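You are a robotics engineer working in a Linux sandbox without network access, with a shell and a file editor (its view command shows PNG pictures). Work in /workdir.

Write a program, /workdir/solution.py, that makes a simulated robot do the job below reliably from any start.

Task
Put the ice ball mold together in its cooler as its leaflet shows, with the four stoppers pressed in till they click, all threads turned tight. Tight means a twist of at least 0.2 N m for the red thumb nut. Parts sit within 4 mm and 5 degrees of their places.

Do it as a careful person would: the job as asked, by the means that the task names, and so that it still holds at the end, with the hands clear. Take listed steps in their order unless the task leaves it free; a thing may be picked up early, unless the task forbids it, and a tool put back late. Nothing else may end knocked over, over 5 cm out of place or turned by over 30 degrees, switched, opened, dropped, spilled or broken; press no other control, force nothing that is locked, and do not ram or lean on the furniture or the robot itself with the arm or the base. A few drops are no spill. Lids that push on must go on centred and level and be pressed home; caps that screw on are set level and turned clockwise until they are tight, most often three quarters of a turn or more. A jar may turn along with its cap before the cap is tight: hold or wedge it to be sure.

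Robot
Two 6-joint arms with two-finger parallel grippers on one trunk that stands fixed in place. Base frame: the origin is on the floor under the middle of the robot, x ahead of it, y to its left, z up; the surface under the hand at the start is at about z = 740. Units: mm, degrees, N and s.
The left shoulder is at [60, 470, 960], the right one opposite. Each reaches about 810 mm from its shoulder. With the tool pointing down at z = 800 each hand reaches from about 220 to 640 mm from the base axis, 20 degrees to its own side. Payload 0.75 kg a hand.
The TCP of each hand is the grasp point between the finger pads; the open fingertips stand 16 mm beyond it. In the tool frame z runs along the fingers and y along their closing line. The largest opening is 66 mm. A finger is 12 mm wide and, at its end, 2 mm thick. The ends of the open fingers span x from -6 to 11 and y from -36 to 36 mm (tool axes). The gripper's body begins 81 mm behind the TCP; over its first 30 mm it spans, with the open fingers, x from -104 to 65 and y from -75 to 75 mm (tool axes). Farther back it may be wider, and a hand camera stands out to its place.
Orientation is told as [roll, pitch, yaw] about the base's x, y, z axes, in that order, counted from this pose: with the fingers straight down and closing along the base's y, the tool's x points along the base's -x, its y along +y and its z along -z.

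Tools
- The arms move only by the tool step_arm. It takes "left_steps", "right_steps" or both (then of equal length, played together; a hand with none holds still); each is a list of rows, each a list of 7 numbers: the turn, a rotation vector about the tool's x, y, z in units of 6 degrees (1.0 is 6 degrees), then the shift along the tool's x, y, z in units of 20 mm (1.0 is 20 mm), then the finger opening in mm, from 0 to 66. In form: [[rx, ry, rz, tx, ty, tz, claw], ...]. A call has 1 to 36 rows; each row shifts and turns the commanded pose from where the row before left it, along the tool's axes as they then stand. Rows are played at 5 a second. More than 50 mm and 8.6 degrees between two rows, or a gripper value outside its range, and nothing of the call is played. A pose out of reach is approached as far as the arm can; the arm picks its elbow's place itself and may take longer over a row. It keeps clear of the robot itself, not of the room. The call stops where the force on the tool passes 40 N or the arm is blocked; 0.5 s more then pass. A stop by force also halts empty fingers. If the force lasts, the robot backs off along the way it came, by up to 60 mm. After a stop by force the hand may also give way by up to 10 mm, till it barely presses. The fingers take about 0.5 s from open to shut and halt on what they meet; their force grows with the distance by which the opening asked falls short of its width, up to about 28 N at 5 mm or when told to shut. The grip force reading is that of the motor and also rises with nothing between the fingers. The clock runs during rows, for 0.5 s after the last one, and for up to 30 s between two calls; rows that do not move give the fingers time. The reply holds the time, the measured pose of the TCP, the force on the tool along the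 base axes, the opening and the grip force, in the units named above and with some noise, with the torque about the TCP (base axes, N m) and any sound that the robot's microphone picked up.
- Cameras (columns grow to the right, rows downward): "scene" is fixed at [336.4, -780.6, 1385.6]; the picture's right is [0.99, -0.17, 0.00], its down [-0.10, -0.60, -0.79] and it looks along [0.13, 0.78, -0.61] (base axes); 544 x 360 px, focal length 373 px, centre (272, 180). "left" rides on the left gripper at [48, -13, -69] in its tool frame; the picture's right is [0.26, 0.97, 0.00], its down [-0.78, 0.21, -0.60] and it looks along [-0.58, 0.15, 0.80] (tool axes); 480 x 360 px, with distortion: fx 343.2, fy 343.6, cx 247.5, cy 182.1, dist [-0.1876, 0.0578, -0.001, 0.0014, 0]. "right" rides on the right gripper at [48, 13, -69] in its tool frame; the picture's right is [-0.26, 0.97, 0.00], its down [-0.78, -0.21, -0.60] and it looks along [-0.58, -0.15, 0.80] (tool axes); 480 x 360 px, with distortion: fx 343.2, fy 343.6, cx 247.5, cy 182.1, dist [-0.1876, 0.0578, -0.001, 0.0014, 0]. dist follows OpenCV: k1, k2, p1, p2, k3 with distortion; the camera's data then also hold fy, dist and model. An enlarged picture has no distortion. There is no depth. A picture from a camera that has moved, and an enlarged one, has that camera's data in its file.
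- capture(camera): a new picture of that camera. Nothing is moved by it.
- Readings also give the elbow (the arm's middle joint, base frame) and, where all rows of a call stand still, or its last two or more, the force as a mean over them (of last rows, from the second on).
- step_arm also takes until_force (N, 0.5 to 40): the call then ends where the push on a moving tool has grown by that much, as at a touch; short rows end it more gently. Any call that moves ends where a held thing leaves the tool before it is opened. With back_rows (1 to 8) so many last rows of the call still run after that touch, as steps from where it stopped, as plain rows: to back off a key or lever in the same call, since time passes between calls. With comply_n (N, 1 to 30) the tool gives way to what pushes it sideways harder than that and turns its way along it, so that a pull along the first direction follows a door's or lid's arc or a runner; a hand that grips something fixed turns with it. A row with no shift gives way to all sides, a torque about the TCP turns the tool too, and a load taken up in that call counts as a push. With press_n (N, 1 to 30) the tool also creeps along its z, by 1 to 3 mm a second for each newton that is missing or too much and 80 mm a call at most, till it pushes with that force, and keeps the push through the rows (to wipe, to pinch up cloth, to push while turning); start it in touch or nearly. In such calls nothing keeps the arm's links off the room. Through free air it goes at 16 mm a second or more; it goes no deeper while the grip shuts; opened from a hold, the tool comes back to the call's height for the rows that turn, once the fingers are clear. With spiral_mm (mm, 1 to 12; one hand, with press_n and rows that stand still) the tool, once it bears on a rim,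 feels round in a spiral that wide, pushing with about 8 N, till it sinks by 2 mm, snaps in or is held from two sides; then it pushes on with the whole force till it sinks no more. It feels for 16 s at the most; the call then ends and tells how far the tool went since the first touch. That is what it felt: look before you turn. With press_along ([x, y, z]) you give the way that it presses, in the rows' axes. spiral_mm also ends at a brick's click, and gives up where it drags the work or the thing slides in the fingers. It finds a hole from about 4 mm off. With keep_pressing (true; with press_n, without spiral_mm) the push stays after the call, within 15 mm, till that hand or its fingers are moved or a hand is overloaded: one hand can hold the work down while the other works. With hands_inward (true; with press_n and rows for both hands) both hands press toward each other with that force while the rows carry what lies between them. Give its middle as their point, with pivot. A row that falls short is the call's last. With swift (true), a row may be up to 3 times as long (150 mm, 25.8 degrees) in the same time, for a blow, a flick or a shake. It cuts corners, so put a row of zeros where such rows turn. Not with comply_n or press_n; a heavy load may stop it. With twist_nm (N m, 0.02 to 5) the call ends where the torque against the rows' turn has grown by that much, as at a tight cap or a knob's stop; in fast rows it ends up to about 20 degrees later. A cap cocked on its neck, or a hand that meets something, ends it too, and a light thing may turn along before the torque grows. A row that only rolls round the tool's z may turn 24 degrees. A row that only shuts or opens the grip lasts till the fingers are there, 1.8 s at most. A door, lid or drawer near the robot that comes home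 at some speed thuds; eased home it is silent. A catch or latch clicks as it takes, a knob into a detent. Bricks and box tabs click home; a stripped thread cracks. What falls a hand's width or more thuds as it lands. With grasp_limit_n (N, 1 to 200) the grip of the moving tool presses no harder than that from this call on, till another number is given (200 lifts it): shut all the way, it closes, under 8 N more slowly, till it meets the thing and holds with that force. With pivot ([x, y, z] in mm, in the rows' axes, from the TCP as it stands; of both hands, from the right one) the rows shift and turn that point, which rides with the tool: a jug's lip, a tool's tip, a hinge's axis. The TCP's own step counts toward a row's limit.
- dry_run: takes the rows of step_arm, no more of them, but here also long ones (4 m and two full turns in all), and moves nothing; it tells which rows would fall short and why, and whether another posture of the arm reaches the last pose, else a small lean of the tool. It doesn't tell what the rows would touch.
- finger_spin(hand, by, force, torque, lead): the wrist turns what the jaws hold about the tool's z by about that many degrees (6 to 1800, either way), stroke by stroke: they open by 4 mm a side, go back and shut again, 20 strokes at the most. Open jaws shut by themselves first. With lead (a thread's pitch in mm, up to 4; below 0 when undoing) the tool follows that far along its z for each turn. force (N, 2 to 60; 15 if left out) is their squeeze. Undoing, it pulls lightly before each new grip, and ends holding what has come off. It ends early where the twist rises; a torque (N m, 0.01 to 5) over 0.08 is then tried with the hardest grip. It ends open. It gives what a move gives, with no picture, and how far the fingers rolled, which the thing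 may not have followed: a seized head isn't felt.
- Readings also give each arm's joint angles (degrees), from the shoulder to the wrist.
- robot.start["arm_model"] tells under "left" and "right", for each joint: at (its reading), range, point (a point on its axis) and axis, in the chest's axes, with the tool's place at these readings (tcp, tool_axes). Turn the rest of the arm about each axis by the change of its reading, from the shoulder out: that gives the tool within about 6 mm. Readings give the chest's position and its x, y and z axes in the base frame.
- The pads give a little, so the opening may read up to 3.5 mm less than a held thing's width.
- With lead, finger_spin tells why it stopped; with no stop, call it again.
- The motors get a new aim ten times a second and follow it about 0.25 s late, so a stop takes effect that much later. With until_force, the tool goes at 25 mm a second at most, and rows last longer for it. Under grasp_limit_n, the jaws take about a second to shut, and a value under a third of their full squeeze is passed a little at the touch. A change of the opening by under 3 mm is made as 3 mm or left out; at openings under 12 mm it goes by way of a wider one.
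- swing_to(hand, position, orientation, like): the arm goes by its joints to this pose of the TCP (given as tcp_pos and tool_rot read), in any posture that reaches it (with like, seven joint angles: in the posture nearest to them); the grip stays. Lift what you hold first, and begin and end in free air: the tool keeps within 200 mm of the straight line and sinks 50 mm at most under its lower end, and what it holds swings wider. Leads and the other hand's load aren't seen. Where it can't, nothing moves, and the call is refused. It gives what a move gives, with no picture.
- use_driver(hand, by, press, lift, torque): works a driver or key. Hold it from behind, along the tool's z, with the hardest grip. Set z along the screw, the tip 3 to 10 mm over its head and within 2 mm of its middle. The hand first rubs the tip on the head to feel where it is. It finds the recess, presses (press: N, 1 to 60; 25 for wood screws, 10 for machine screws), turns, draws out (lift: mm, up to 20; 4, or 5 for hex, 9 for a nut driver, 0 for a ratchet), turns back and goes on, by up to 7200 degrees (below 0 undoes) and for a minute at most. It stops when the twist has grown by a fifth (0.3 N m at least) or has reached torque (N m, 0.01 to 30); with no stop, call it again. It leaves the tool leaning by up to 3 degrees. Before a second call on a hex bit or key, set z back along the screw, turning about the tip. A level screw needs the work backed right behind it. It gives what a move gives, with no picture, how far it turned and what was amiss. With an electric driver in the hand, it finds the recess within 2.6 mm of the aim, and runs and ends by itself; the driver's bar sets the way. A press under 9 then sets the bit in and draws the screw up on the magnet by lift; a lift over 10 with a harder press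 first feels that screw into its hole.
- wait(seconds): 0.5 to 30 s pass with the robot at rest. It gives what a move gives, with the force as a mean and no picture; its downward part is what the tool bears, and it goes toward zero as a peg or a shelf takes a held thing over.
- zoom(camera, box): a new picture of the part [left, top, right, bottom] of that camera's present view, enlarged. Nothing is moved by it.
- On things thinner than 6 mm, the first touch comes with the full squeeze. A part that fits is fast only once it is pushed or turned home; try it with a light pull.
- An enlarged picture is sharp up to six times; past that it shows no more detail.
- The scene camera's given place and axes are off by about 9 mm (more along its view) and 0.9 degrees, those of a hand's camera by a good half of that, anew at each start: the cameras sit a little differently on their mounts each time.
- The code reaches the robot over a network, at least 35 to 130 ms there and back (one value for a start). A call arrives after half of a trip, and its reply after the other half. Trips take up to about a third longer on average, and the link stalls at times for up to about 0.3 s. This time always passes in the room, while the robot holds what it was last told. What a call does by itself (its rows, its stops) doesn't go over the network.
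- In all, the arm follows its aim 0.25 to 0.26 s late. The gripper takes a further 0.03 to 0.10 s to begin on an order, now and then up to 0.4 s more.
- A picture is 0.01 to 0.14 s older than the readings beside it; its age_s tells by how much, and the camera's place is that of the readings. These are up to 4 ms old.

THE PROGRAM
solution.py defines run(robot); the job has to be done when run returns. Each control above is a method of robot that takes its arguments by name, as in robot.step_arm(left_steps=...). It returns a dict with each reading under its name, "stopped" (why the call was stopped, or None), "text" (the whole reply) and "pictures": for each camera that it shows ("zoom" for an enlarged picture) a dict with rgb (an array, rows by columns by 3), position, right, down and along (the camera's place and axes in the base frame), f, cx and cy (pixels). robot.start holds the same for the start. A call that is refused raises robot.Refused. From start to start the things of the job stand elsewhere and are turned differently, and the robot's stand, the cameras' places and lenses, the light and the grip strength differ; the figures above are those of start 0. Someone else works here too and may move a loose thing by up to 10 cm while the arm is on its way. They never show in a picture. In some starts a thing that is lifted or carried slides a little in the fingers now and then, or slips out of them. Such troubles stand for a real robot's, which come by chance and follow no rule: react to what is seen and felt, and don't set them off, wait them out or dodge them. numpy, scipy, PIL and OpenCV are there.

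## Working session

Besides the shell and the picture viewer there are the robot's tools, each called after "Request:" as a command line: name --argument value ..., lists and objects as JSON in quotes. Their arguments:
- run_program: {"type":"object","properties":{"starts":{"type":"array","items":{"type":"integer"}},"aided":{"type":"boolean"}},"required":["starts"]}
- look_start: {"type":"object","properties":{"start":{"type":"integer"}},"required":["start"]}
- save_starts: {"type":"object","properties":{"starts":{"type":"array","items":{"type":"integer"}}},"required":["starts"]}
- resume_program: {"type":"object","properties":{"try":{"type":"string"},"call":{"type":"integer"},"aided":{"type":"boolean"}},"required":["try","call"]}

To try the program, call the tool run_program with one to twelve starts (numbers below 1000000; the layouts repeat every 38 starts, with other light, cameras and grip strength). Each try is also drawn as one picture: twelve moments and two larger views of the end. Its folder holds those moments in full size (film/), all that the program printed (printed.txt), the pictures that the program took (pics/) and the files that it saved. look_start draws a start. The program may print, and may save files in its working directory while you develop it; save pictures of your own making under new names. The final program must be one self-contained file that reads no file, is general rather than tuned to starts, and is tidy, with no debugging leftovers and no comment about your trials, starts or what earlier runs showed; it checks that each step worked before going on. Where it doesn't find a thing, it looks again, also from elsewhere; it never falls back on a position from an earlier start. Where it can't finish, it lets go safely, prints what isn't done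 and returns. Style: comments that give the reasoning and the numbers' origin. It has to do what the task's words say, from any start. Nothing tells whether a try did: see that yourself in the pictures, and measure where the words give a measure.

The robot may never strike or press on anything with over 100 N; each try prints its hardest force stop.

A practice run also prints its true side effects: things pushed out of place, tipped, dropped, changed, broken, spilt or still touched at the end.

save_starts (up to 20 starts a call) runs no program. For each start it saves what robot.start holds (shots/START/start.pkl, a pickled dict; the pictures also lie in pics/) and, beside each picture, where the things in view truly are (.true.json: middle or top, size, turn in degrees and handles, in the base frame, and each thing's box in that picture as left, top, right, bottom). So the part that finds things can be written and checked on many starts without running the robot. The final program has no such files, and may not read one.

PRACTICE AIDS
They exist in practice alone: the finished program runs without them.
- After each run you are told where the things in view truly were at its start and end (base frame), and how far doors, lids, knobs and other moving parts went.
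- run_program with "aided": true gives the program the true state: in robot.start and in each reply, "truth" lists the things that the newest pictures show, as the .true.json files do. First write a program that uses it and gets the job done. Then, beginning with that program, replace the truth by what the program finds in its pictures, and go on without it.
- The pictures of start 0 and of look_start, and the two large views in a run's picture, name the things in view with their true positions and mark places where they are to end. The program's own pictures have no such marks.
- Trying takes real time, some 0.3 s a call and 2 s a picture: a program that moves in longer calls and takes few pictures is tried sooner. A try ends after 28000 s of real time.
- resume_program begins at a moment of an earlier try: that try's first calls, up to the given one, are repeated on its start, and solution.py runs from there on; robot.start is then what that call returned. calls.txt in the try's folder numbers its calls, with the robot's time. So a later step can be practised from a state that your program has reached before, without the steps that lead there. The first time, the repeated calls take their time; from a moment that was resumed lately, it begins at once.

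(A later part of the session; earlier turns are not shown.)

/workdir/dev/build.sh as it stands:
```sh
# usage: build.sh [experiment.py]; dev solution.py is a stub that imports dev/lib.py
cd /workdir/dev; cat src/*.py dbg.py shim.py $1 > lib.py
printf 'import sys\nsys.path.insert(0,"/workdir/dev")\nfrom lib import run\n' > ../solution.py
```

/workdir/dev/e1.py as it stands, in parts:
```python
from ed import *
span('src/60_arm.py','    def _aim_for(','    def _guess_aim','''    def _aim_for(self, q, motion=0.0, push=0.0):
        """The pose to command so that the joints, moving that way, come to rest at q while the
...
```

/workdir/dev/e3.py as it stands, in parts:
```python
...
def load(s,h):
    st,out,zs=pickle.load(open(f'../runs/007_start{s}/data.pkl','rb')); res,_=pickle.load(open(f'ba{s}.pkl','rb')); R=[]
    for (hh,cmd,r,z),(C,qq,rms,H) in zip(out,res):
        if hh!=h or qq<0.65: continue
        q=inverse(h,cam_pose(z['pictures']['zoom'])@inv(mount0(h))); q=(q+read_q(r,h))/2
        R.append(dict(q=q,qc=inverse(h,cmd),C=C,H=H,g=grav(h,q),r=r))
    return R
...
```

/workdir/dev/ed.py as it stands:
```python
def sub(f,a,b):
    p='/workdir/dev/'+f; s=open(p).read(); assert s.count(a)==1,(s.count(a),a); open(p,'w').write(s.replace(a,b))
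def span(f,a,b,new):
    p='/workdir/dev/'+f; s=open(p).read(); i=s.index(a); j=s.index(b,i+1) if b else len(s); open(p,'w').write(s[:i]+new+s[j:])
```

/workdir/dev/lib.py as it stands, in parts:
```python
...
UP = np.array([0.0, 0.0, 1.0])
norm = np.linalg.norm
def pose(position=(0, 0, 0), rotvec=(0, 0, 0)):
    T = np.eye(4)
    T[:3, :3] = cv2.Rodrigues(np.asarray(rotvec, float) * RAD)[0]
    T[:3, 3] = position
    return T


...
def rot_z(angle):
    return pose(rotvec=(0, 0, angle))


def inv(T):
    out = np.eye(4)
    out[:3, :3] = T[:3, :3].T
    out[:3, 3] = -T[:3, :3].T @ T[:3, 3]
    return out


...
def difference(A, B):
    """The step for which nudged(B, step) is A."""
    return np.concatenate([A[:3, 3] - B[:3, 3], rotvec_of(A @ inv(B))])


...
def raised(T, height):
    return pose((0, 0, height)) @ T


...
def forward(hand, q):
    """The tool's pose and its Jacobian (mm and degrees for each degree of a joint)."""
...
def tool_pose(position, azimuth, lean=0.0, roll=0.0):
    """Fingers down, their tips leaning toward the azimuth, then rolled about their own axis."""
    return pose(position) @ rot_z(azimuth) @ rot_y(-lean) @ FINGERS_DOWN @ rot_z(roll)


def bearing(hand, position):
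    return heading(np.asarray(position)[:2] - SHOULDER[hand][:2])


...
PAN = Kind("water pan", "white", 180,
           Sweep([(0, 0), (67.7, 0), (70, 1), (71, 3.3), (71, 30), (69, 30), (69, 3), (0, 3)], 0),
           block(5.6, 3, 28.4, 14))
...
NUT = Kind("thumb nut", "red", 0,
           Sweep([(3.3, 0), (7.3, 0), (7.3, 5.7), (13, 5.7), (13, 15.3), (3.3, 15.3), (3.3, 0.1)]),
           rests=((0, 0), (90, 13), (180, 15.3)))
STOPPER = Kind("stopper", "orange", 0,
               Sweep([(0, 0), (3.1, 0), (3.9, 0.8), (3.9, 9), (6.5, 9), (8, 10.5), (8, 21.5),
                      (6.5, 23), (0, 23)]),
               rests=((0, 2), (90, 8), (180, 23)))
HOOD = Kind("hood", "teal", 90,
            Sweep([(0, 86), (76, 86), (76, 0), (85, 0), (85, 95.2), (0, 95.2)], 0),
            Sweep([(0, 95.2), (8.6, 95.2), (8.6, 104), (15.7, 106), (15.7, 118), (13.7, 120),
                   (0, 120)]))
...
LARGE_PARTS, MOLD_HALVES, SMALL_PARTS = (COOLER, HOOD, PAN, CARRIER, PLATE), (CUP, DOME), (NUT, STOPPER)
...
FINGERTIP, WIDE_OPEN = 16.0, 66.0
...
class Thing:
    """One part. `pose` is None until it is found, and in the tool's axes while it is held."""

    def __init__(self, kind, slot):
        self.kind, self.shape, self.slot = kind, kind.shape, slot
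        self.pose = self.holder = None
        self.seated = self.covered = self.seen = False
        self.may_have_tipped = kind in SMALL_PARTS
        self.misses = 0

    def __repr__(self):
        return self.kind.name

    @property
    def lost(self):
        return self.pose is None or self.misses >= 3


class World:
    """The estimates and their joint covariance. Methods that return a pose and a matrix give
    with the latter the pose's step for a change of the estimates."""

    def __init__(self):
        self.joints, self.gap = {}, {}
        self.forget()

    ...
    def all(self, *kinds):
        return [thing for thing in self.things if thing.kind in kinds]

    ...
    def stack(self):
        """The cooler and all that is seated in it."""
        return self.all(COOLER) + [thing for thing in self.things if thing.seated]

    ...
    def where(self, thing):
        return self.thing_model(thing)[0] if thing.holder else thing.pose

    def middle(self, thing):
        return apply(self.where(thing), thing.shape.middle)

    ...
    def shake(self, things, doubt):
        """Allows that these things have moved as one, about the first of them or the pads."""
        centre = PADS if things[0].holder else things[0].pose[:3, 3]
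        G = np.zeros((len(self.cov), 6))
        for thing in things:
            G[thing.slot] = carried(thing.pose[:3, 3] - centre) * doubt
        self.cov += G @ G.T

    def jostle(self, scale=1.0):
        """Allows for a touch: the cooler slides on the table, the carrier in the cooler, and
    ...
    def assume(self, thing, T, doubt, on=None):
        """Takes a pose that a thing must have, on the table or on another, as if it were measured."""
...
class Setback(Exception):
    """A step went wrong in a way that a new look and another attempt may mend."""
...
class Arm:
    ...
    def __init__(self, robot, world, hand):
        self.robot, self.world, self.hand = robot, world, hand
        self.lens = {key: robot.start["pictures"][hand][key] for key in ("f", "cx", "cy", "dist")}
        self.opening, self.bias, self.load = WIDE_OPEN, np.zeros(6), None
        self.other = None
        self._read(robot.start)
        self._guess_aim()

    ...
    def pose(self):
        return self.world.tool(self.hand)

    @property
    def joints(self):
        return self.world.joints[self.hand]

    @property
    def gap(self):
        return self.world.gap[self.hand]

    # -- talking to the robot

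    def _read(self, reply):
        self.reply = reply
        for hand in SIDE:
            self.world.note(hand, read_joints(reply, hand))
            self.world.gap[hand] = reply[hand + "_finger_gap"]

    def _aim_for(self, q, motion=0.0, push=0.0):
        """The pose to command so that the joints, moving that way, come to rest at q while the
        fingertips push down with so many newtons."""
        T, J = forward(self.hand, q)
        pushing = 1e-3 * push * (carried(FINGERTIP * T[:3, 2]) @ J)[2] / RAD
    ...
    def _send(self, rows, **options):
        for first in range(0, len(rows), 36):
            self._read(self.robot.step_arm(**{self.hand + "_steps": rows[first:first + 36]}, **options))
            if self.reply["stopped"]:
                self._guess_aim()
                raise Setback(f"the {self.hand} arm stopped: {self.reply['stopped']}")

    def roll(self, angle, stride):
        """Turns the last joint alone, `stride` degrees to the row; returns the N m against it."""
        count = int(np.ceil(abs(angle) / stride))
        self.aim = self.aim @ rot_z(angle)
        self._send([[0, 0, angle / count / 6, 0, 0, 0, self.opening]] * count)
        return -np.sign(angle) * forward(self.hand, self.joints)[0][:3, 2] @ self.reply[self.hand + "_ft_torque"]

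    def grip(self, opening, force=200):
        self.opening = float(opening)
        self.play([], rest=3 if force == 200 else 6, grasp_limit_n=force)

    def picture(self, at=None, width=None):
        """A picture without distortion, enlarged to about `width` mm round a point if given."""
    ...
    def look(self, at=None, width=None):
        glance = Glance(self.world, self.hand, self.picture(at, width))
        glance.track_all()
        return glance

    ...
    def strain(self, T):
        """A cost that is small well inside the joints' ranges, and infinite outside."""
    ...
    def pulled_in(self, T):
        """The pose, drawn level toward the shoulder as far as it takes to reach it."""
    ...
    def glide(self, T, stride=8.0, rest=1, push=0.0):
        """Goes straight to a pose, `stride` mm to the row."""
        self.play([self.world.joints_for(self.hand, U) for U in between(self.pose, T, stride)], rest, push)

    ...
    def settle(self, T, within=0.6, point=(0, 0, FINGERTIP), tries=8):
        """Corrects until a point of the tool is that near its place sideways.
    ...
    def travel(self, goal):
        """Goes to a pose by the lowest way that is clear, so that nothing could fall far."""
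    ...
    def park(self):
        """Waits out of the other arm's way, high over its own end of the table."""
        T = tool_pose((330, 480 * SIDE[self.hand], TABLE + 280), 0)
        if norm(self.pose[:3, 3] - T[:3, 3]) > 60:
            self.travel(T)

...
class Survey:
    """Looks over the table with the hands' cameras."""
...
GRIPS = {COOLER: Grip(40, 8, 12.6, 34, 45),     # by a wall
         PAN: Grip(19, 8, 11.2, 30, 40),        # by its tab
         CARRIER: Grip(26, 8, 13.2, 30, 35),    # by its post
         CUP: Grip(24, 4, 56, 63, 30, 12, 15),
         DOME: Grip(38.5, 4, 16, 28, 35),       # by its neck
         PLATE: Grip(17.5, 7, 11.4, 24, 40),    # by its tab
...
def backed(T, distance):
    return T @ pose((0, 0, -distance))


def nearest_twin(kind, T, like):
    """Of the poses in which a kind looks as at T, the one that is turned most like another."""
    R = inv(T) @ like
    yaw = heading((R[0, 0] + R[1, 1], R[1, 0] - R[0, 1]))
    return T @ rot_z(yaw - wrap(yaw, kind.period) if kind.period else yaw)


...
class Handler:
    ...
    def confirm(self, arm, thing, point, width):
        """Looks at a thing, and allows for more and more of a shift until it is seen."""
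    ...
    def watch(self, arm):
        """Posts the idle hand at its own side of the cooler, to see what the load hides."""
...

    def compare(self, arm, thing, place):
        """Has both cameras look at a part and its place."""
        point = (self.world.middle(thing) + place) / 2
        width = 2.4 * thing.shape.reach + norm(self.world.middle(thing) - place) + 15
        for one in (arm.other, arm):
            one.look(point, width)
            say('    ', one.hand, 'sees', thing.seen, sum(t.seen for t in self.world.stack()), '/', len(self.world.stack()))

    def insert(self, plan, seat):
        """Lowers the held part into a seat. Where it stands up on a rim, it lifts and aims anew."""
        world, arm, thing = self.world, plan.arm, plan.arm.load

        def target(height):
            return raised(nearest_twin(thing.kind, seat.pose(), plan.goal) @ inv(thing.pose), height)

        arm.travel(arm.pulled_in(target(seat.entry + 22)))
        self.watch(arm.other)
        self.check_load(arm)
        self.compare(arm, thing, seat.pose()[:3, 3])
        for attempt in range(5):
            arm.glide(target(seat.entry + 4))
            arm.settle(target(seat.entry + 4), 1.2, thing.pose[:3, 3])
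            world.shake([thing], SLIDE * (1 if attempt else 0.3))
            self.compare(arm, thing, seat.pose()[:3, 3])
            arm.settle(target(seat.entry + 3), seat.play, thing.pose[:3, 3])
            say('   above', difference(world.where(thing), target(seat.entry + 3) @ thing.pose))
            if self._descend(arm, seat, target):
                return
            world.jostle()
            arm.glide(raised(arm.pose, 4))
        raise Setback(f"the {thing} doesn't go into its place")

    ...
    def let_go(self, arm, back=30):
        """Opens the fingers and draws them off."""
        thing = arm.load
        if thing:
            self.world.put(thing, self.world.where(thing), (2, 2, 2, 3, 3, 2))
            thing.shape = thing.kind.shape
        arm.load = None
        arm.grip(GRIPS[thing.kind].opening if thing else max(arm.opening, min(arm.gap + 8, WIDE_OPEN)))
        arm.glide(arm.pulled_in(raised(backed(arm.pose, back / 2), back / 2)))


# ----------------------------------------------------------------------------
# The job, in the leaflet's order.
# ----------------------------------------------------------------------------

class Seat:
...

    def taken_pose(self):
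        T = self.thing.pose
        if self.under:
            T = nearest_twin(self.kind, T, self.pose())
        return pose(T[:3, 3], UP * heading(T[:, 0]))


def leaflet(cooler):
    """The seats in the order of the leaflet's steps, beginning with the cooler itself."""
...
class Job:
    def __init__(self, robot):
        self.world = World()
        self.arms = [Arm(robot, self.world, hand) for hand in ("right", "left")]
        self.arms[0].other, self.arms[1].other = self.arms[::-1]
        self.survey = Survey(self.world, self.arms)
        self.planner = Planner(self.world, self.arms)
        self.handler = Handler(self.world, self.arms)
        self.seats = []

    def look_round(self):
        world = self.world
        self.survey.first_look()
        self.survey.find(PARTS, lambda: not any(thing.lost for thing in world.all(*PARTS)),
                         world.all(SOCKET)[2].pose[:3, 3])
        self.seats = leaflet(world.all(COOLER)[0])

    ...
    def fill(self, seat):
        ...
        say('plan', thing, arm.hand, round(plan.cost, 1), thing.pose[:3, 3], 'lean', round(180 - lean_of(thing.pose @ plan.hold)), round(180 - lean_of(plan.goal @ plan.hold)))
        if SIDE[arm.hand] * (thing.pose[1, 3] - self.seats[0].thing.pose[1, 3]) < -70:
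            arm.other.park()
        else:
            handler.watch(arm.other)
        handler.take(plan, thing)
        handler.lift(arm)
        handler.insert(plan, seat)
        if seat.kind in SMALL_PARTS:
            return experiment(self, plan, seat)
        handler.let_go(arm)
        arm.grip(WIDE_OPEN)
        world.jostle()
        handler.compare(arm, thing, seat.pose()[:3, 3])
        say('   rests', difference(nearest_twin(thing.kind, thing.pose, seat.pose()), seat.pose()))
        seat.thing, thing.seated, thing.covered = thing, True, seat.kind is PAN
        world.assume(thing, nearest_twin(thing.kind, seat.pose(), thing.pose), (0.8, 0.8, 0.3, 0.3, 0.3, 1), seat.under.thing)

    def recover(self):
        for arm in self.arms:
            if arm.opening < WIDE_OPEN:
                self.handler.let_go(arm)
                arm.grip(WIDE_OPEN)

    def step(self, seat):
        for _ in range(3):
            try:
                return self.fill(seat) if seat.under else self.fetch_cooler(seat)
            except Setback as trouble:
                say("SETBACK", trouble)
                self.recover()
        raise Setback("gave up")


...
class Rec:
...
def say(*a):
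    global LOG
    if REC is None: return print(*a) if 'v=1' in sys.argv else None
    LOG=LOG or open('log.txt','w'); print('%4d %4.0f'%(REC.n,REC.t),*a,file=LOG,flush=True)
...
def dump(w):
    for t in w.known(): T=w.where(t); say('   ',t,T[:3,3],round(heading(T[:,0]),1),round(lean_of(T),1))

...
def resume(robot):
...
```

```bash
cd /workdir/runs; ls 02[5-9]* 03*; for d in 025 026 027 028 029 030; do echo == $d; grep -E " d [0-9-]|gripped" ${d}_start1/log.txt | cut -c1-230 | head -14; done
```

```text
025_start1:
calls.txt
ck
film.png
g
log.txt
moves.pkl
printed.txt
solution.py

026_start1:
calls.txt
ck
film.png
g
log.txt
moves.pkl
printed.txt
solution.py

027_start1:
calls.txt
ck
film.png
g
log.txt
moves.pkl
printed.txt
solution.py

028_start1:
calls.txt
ck
film.png
g
log.txt
moves.pkl
printed.txt
solution.py

029_start1:
calls.txt
ck
film.png
g
log.txt
moves.pkl
printed.txt
solution.py

030_start1:
calls.txt
ck
film.png
g
log.txt
moves.pkl
printed.txt
solution.py

031_start1:
calls.txt
ck
film.png
g
log.txt
moves.pkl
printed.txt
solution.py
== 025
== 026
== 027
== 028
== 029
 234  380 == gripped 6.9
 268  400 d 4 push 2 Fz 1.1 2:-0.02 8:0.03 11:0.03 16:0.03 20:0.01 24:0.03 27:0.03 32:0.02 35:0.06 39:0.01 44:0.02 46:0.11 50:0.15 54:0.19 55:0.12 56:0.23 59:0.29
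 288  411 d -4 push 2 Fz 8.1 59:-0.24 54:-0.21 50:-0.20 45:-0.09 41:-0.10 37:-0.10 33:-0.12 29:-0.06 25:-0.06 21:-0.08
 308  422 d 4 push 25 Fz 21.4 24:0.04 28:0.01 32:0.02 36:0.03 40:0.05 44:0.02 47:0.08 51:0.11 54:0.23 57:0.26
 328  433 d -4 push 25 Fz 24.1 57:-0.19 53:-0.20 49:-0.16 45:-0.08 41:-0.08 37:-0.13 33:-0.07 28:-0.09 25:-0.10 20:-0.09
 348  445 d 4 push -3 Fz -1.3 17:0.04 13:0.06 16:0.03 12:0.02 8:0.07 7:0.07 13:0.15 20:0.17 24:0.20 27:0.31
 362  460 == gripped 37.5
 388  474 d 2 push 2 Fz 0.8 43:0.07 43:0.24 45:0.29 46:0.31 47:0.32 49:0.28 51:0.35 52:0.37 54:0.41 56:0.39 59:0.37 59:0.44 59:0.49
 418  491 d -3 push 2 Fz 6.7 59:-0.03 58:-0.25 57:-0.37 55:-0.30 52:-0.41 48:-0.37 45:-0.32 40:-0.28 38:-0.26 31:-0.18 28:-0.15 24:-0.11 21:-0.14 17:-0.08 15:-0.06
== 030
 607  900 == gripped 0.7
 657  928 d 4 push 2 Fz 4.1 6:0.03 10:0.04 14:0.08 18:0.06 22:0.03 26:0.10 30:0.03 34:0.12 39:0.06 42:0.01 46:0.03 50:0.04 54:0.03 58:0.09 62:0.04 67:0.06 70:0.07 74:0.06 78:0.08 82:0.06 86:0.09 90:0.11 95:0.09 98:0.05 102:0.07
 672  945 == gripped -0.7
 696  959 d 4 push 2 Fz 0.7 4:0.03 7:0.08 11:0.09 15:0.07 19:0.06 23:0.08 27:0.08 30:0.10 34:0.08 38:0.14 42:0.12 45:0.16
 708  973 == gripped 100.8
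 758 1001 d 4 push 2 Fz 8.8 104:0.21 112:0.19 117:0.11 121:0.18 126:0.11 130:0.08 134:0.07 139:0.05 142:0.07 146:0.03 150:0.09 154:0.06 158:0.06 162:0.03 166:0.07 170:0.07 174:0.04 179:0.07 182:0.05 186:0.04 191:0.04 194:0.04 199:
 769 1014 == gripped 47.0
 819 1044 d 4 push 2 Fz 2.2 50:0.21 55:-0.02 59:0.05 62:0.09 67:0.01 71:0.09 75:-0.01 79:-0.02 83:0.03 86:0.02 91:0.04 95:-0.01 98:0.01 103:-0.02 107:0.03 110:0.02 114:0.04 119:0.00 123:0.07 127:0.07 131:0.03 134:0.05 139:0.04 142
 831 1059 == gripped 205.9
 833 1060 d 4 push 2 Fz 1.0 205:0.50
 847 1075 == gripped 151.9
 855 1080 d 4 push 2 Fz 2.5 156:0.07 159:0.12 159:0.37 159:0.49
 867 1092 == gripped 208.0
 917 1121 d 4 push 2 Fz 4.5 213:0.17 220:0.11 225:0.00 229:0.04 232:0.08 237:0.02 241:0.01 245:0.07 249:0.09 254:0.06 258:0.07 261:-0.00 265:0.07 269:0.06 273:0.09 277:0.10 281:0.07 285:0.06 290:0.06 293:0.12 296:0.13 300:0.19 305
```

```bash
cd /workdir/dev; cat > src/87_fasten.py <<'E'
# ----------------------------------------------------------------------------
# Turning the nuts and pressing the stoppers.
# ----------------------------------------------------------------------------

# A nut sinks by 1 mm a turn. The wrist's own friction reads about 0.05 N m, so a reading of
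# 0.3 leaves a margin over the 0.2 N m that the task calls tight.
THREAD_PITCH, TIGHT_READING = 1.0, 0.3

# The middle of the shut fingers' ends, in tool axes.
TIP = np.array([3.85, 0.0, FINGERTIP])


class Fastener:
    """Works on parts that are in their seats, with a hand that stands upright over them."""

    def __init__(self, world, arms, handler):
        self.world, self.arms, self.handler = world, arms, handler

    @staticmethod
    def over(arm, thing, height, roll, point, lean=0):
        """The tool pose that puts a point of the tool at a height on a part's axis."""
        place = thing.pose[:3, 3] + UP * height
        return tool_pose(place, bearing(arm.hand, place), lean, roll) @ pose(-np.asarray(point))

    def approach(self, seat, opening, height, rolls, point, leans=(0,)):
        """Brings the arm that reaches best over a seat; returns it and its pose for any roll."""
        thing = seat.thing

        def cost(option):
            arm, lean = option
            return (lean / 5) ** 2 + max(arm.strain(raised(self.over(arm, thing, height, roll, point, lean), up))
                                         for roll in rolls for up in (0, 15))

        arm, lean = best = min(product(self.arms, leans), key=cost)
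        if cost(best) == np.inf:
            raise Setback(f"no hand can stand upright over the {thing}")

        def place(roll=rolls[0]):
            return self.over(arm, thing, height, roll, point, lean)

        self.handler.watch(arm.other)
        arm.opening = float(opening)
        arm.travel(arm.pulled_in(raised(place(), 25)))
        self.height_of(arm, seat)
        return arm, place

    def height_of(self, arm, seat):
        """Measures how far a part still stands above its place."""
        thing = seat.thing
        self.world.jostle()
        self.world.shake([thing], (0.3, 0.3, 1, 0.3, 0.3, 1))
        if not self.handler.compare(arm, thing, seat.pose()[:3, 3]):
            self.handler.confirm(arm, thing, self.world.middle(thing), 120)
        say('   height', thing, seat.miss(thing))
        return seat.miss(thing)[1]

    def run_down(self, seat):
        """Spins a nut down its rod in a light grip, to just short of the plate.

        A nut that bore on the plate before the other one is down would tip it.
        """
        opening = GRIPS[NUT].opening
        arm, place = self.approach(seat, opening, 22, (-150, 150), (0, 0, 0))
        heights = [seat.miss(seat.thing)[1]]
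        arm.glide(place(), 5)
        while heights[-1] > 0.6 and not (len(heights) > 3 and heights[-4] - heights[-1] < 0.6):
            angle = min(300, 360 * (heights[-1] - 0.2) / THREAD_PITCH)
            arm.settle(place(), 0.6)
            arm.grip(0, 8)
            arm.roll(angle)
            arm.grip(opening)
            arm.roll(-angle)
            heights.append(self.height_of(arm, seat))
        self.handler.back_off(arm)
        if heights[-1] > 2:
            raise Setback("the thumb nut doesn't run down its rod")

    def wrench(self, seat):
        """One stroke on a nut in the hardest grip; tells whether it was tight from the start.

        On a tight nut the pads slip from flute to flute at about 0.5 N m, which the thread
        bears. A nut that only sticks for a moment doesn't keep the twist up for long.
        """
        rolls, twists = range(-60, 45, 8), []
        arm, place = self.approach(seat, GRIPS[NUT].opening, 19, (rolls[0], rolls[-1]), (2.5, 0, 0))
        arm.glide(place(), 5)
        arm.settle(place(), 0.5)
        arm.grip(0)
        tight = False
        for roll in rolls[1:]:
            arm.glide(place(roll), rest=0, push=2)
            twists.append(arm.twist)
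            tight = len(twists) >= 6 and np.median(twists[-6:]) > 0.18 and max(twists[-6:]) > TIGHT_READING
            if tight:
                break
        say('   wrench', np.array(twists))
        arm.grip(GRIPS[NUT].opening)
        self.handler.back_off(arm)
        return tight and len(twists) == 6

    def tighten(self, seats):
        """Takes the nuts in turn until each holds, since one gets slack as the other draws down."""
        holding = 0
        for seat in seats * 10:
            holding = holding + 1 if self.wrench(seat) else 0
            if holding == len(seats):
                return
        raise Setback("the thumb nuts don't get tight")

    def press(self, seat):
        """Pushes a stopper home with the shut fingertips, harder and harder until it clicks."""
        arm, place = self.approach(seat, 0, STOPPER.shape.height, (0,), TIP, leans=range(0, 16, 5))
        arm.glide(raised(place(), 6), 5)
        arm.settle(raised(place(), 6), 0.8)
        arm.heard.clear()
        try:
            # About three quarters of the push arrive, and a push fit takes up to 25 N.
            for push in range(0, 49, 6):
                arm.glide(place(), 3, push=push)
                say('   press', push, difference(arm.pose, place())[:3], arm.reply[arm.hand + '_ft_force'])
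                if arm.heard:
                    break
        except Setback:
            pass
        self.handler.back_off(arm)
        # Without a click it may have been home already: a loose one stands 1.3 mm higher.
        if self.height_of(arm, seat) > (1.0 if arm.heard else 0.5):
            raise Setback("the stopper doesn't click home")


E
python3 - <<'E'
from ed import *
sub('src/60_arm.py','''        self.other = None
''','''        self.other, self.heard = None, []
''')
sub('src/60_arm.py','''    # -- talking to the robot

    def _read(self, reply):
        self.reply = reply
''','''    @property
    def twist(self):
        """The N m that act against a clockwise turn of the hand."""
        return -forward(self.hand, self.joints)[0][:3, 2] @ self.reply[self.hand + "_ft_torque"]

    # -- talking to the robot

    def _read(self, reply):
        self.reply = reply
        if reply.get("heard"):
            self.heard.append(reply["heard"])
''')
span('src/60_arm.py','    def roll(self','    def grip(','''    def roll(self, angle):
        """Turns the last joint alone, by the 24 degrees to the row that it may."""
        count = int(np.ceil(abs(angle) / 24))
        self.aim = self.aim @ rot_z(angle)
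        self._send([[0, 0, angle / count / 6, 0, 0, 0, self.opening]] * count)

''')
span('src/85_handle.py','    def compare(','    def insert(','''    def compare(self, arm, thing, place):
        """Has both cameras look at a part and its place; tells whether one saw the part."""
        point = (self.world.middle(thing) + place) / 2
        width = 2.4 * thing.shape.reach + norm(self.world.middle(thing) - place) + 15
        seen = False
        for one in (arm.other, arm):
            one.look(point, width)
            seen |= thing.seen
            say('    ', one.hand, 'sees', thing.seen, sum(t.seen for t in self.world.stack()), '/', len(self.world.stack()))
        return seen

''')
sub('src/85_handle.py','''        arm.glide(arm.pulled_in(raised(backed(arm.pose, back / 2), back / 2)))
''','''        arm.glide(arm.pulled_in(raised(backed(arm.pose, back / 2), back / 2)))

    @staticmethod
    def back_off(arm):
        arm.glide(arm.pulled_in(raised(arm.pose, 25)), 12)
''')
sub('src/90_job.py','''    def taken_pose(self):''','''    def miss(self, thing):
        """How far a part lies aside of the place, above it, and turned from it."""
        step = difference(nearest_twin(self.kind, thing.pose, self.pose()), self.pose())
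        return np.array([norm(step[:2]), step[2], norm(step[3:])])

    def holds(self, thing):
        """Well within the task's 4 mm and 5 degrees. Nuts and stoppers get straight when fastened."""
        return (abs(self.miss(thing)) < (2.5, 2.5 + self.stop, 8 if self.stop else 3.5)).all()

    def taken_pose(self):''')
sub('src/90_job.py','''        self.seats = []
''','''        self.fastener = Fastener(self.world, self.arms, self.handler)
        self.seats = []
''')
span('src/90_job.py','        if seat.kind in SMALL_PARTS:','    def recover','''        if seat.kind is HOOD:
            for push in (8, 16, 24, 32):
                arm.glide(nearest_twin(HOOD, seat.pose(), plan.goal) @ inv(thing.pose), 3, push=push)
                say('   hood', push, difference(world.where(thing), nearest_twin(HOOD, seat.pose(), plan.goal)), arm.reply[arm.hand + '_ft_force'])
        handler.let_go(arm)
        arm.grip(WIDE_OPEN)
        world.jostle()
        if seat.stop:
            world.shake([thing], (0.1, 0.1, 3, 0.1, 0.1, 0.1))
        seen = handler.compare(arm, thing, seat.pose()[:3, 3])
        say('   rests', seen, seat.miss(thing))
        if not (seen and seat.holds(thing)):
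            raise Setback(f"the {thing} doesn't sit in its place")
        seat.thing, thing.seated, thing.covered = thing, True, seat.kind is PAN
        world.assume(thing, nearest_twin(thing.kind, seat.pose(), thing.pose),
                     (0.8, 0.8, 99 if seat.stop else 0.3, 0.3, 0.3, 1), seat.under.thing)

''')
span('src/90_job.py','    def step(',None,'''    def steps(self):
        """What there is to do: for each step its name, its method and what that takes."""
        nuts, stoppers = ([seat for seat in self.seats if seat.kind is kind] for kind in SMALL_PARTS)
        yield "fetching the cooler", self.fetch_cooler, self.seats[0]
        for seat in self.seats[1:]:
            yield f"setting a {seat.kind} in its place", self.fill, seat
            if seat in nuts:
                yield "running a thumb nut down", self.fastener.run_down, seat
            if seat is nuts[-1]:
                yield "tightening the thumb nuts", self.fastener.tighten, nuts
            if seat is stoppers[-1]:
                for one in stoppers:
                    yield "pressing a stopper home", self.fastener.press, one

    def attempt(self, action, subject):
        for _ in range(3):
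            try:
                return action(subject)
            except Setback as trouble:
                say("SETBACK", trouble)
                self.recover()
        raise Setback("gave up")
''')
E
cat > xc.py <<'E'
class Stop(Exception): pass
def checkpoint(job,k,name=''):
    os.makedirs('ck',exist_ok=True); pickle.dump((job,k),open('ck/%04d.pkl'%REC.n,'wb')); say('== checkpoint',REC.n,k,name)
def revive(f):
    job,k=pickle.load(open(f,'rb'))
    for a in job.arms: a.robot=REC; a.__dict__.setdefault('heard',[])
    new=leaflet(job.seats[0].thing)
    for a,b in zip(new,job.seats): a.thing=b.thing
    job.seats=new; job.team()
    return job,k
def run(robot):
    global REC
    REC=Rec(robot); k=0
    if robot.start['t']>1:
        f=open('/workdir/dev/resume.txt').read().strip(); job,k=revive(f); REC.n=int(f[-8:-4])
    else: job=Job(REC); job.look_round()
    try:
        for i,(name,action,subject) in enumerate(job.steps()):
            if i>=k: checkpoint(job,i,name); job.attempt(action,subject); after(job,i)
        for a in job.arms: a.park()
    except (Stop,Setback) as e: print(repr(e))
    dump(job.world)
def after(job,i): pass
E
python3 - <<'E'
from ed import *
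sub('src/90_job.py','''        self.survey = Survey(self.world, self.arms)
''','''        self.seats = []
        self.team()

    def team(self):
        self.survey = Survey(self.world, self.arms)
''')
sub('src/90_job.py','''self.handler)
        self.seats = []
''','''self.handler)
''')
E
cat xc.py > x7.py; cat >> x7.py <<'E'
def after(job,i):
    if i in (13,16):
        a=job.arms[1]; a.picture(job.seats[12].thing.pose[:3,3],40); T=REC.truth['things'] if isinstance(REC.truth,dict) else REC.truth
        say([t for t in T if 'nut' in t['name']], [k for k in REC.truth] if isinstance(REC.truth,dict) else '')
E
echo /workdir/runs/024_start1/ck/0410.pkl > resume.txt; sh build.sh x7.py; python3 -c "
import lib; j,k=lib.revive('/workdir/runs/024_start1/ck/0410.pkl'); print(k,[s[0] for s in j.steps()][k:])"
```

```text
12 ['setting a thumb nut in its place', 'running a thumb nut down', 'setting a thumb nut in its place', 'running a thumb nut down', 'tightening the thumb nuts', 'setting a stopper in its place', 'setting a stopper in its place', 'setting a stopper in its place', 'setting a stopper in its place', 'pressing a stopper home', 'pressing a stopper home', 'pressing a stopper home', 'pressing a stopper home', 'setting a hood in its place']
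```

Request:
resume_program --try "024_start1" --call 410 --aided true

```text
start 1: the program ran to its end; ended at 1353 s after 553 calls; force stops 0; side effects: none; picture: runs/032_start1/film.png
truly, at the start (base frame, mm): mold cooler middle [427.0, 87.0, 768.0], turned -89.0 degrees; water pan middle [386.0, -117.0, 763.0], turned -89.0 degrees; mold carrier middle [550.0, -114.0, 789.0], turned -89.0 degrees; blue mold cup middle [388.0, 430.0, 766.0], turned -89.0 degrees; white mold dome middle [468.0, 431.0, 770.0], turned -89.0 degrees; blue mold cup middle [389.0, 363.0, 766.0], turned -89.0 degrees; white mold dome middle [469.0, 364.0, 770.0], turned -89.0 degrees; blue mold cup middle [390.0, 296.0, 766.0], turned -89.0 degrees; white mold dome middle [470.0, 297.0, 770.0], turned -89.0 degrees; blue mold cup middle [392.0, 229.0, 766.0], turned -89.0 degrees; white mold dome middle [472.0, 230.0, 770.0], turned -89.0 degrees; clamp plate middle [369.0, -307.0, 761.0], turned -89.0 degrees; cooler hood middle [541.0, -304.0, 808.0], turned -89.0 degrees; orange stopper middle [548.0, 444.0, 761.0], turned -89.0 degrees; orange stopper middle [549.0, 402.0, 761.0], turned -89.0 degrees; orange stopper middle [549.0, 360.0, 761.0], turned -89.0 degrees
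truly, at the end (base frame, mm): mold cooler middle [337.0, 62.0, 768.0], turned -91.0 degrees; blue mold cup middle [370.0, 28.0, 799.0], turned 54.0 degrees; white mold dome middle [305.0, 97.0, 832.0], turned -2.0 degrees; blue mold cup middle [372.0, 96.0, 799.0], turned -60.0 degrees; white mold dome middle [370.0, 29.0, 832.0], turned 74.0 degrees; blue mold cup middle [304.0, 97.0, 799.0], turned -35.0 degrees; white mold dome middle [372.0, 97.0, 832.0], turned 76.0 degrees; blue mold cup middle [301.0, 29.0, 799.0], turned -163.0 degrees; white mold dome middle [302.0, 29.0, 832.0], turned -119.0 degrees; cooler hood middle [337.0, 62.0, 848.0], turned -1.0 degrees; orange stopper middle [370.0, 29.0, 857.0], turned -121.0 degrees; orange stopper middle [372.0, 97.0, 857.0], turned -179.0 degrees; orange stopper middle [302.0, 29.0, 857.0], turned 1.0 degrees; orange stopper middle [305.0, 97.0, 858.0], turned -14.0 degrees; red thumb nut middle [276.0, 64.0, 854.0], turned 117.0 degrees; red thumb nut middle [398.0, 61.0, 854.0], turned 30.0 degrees
```

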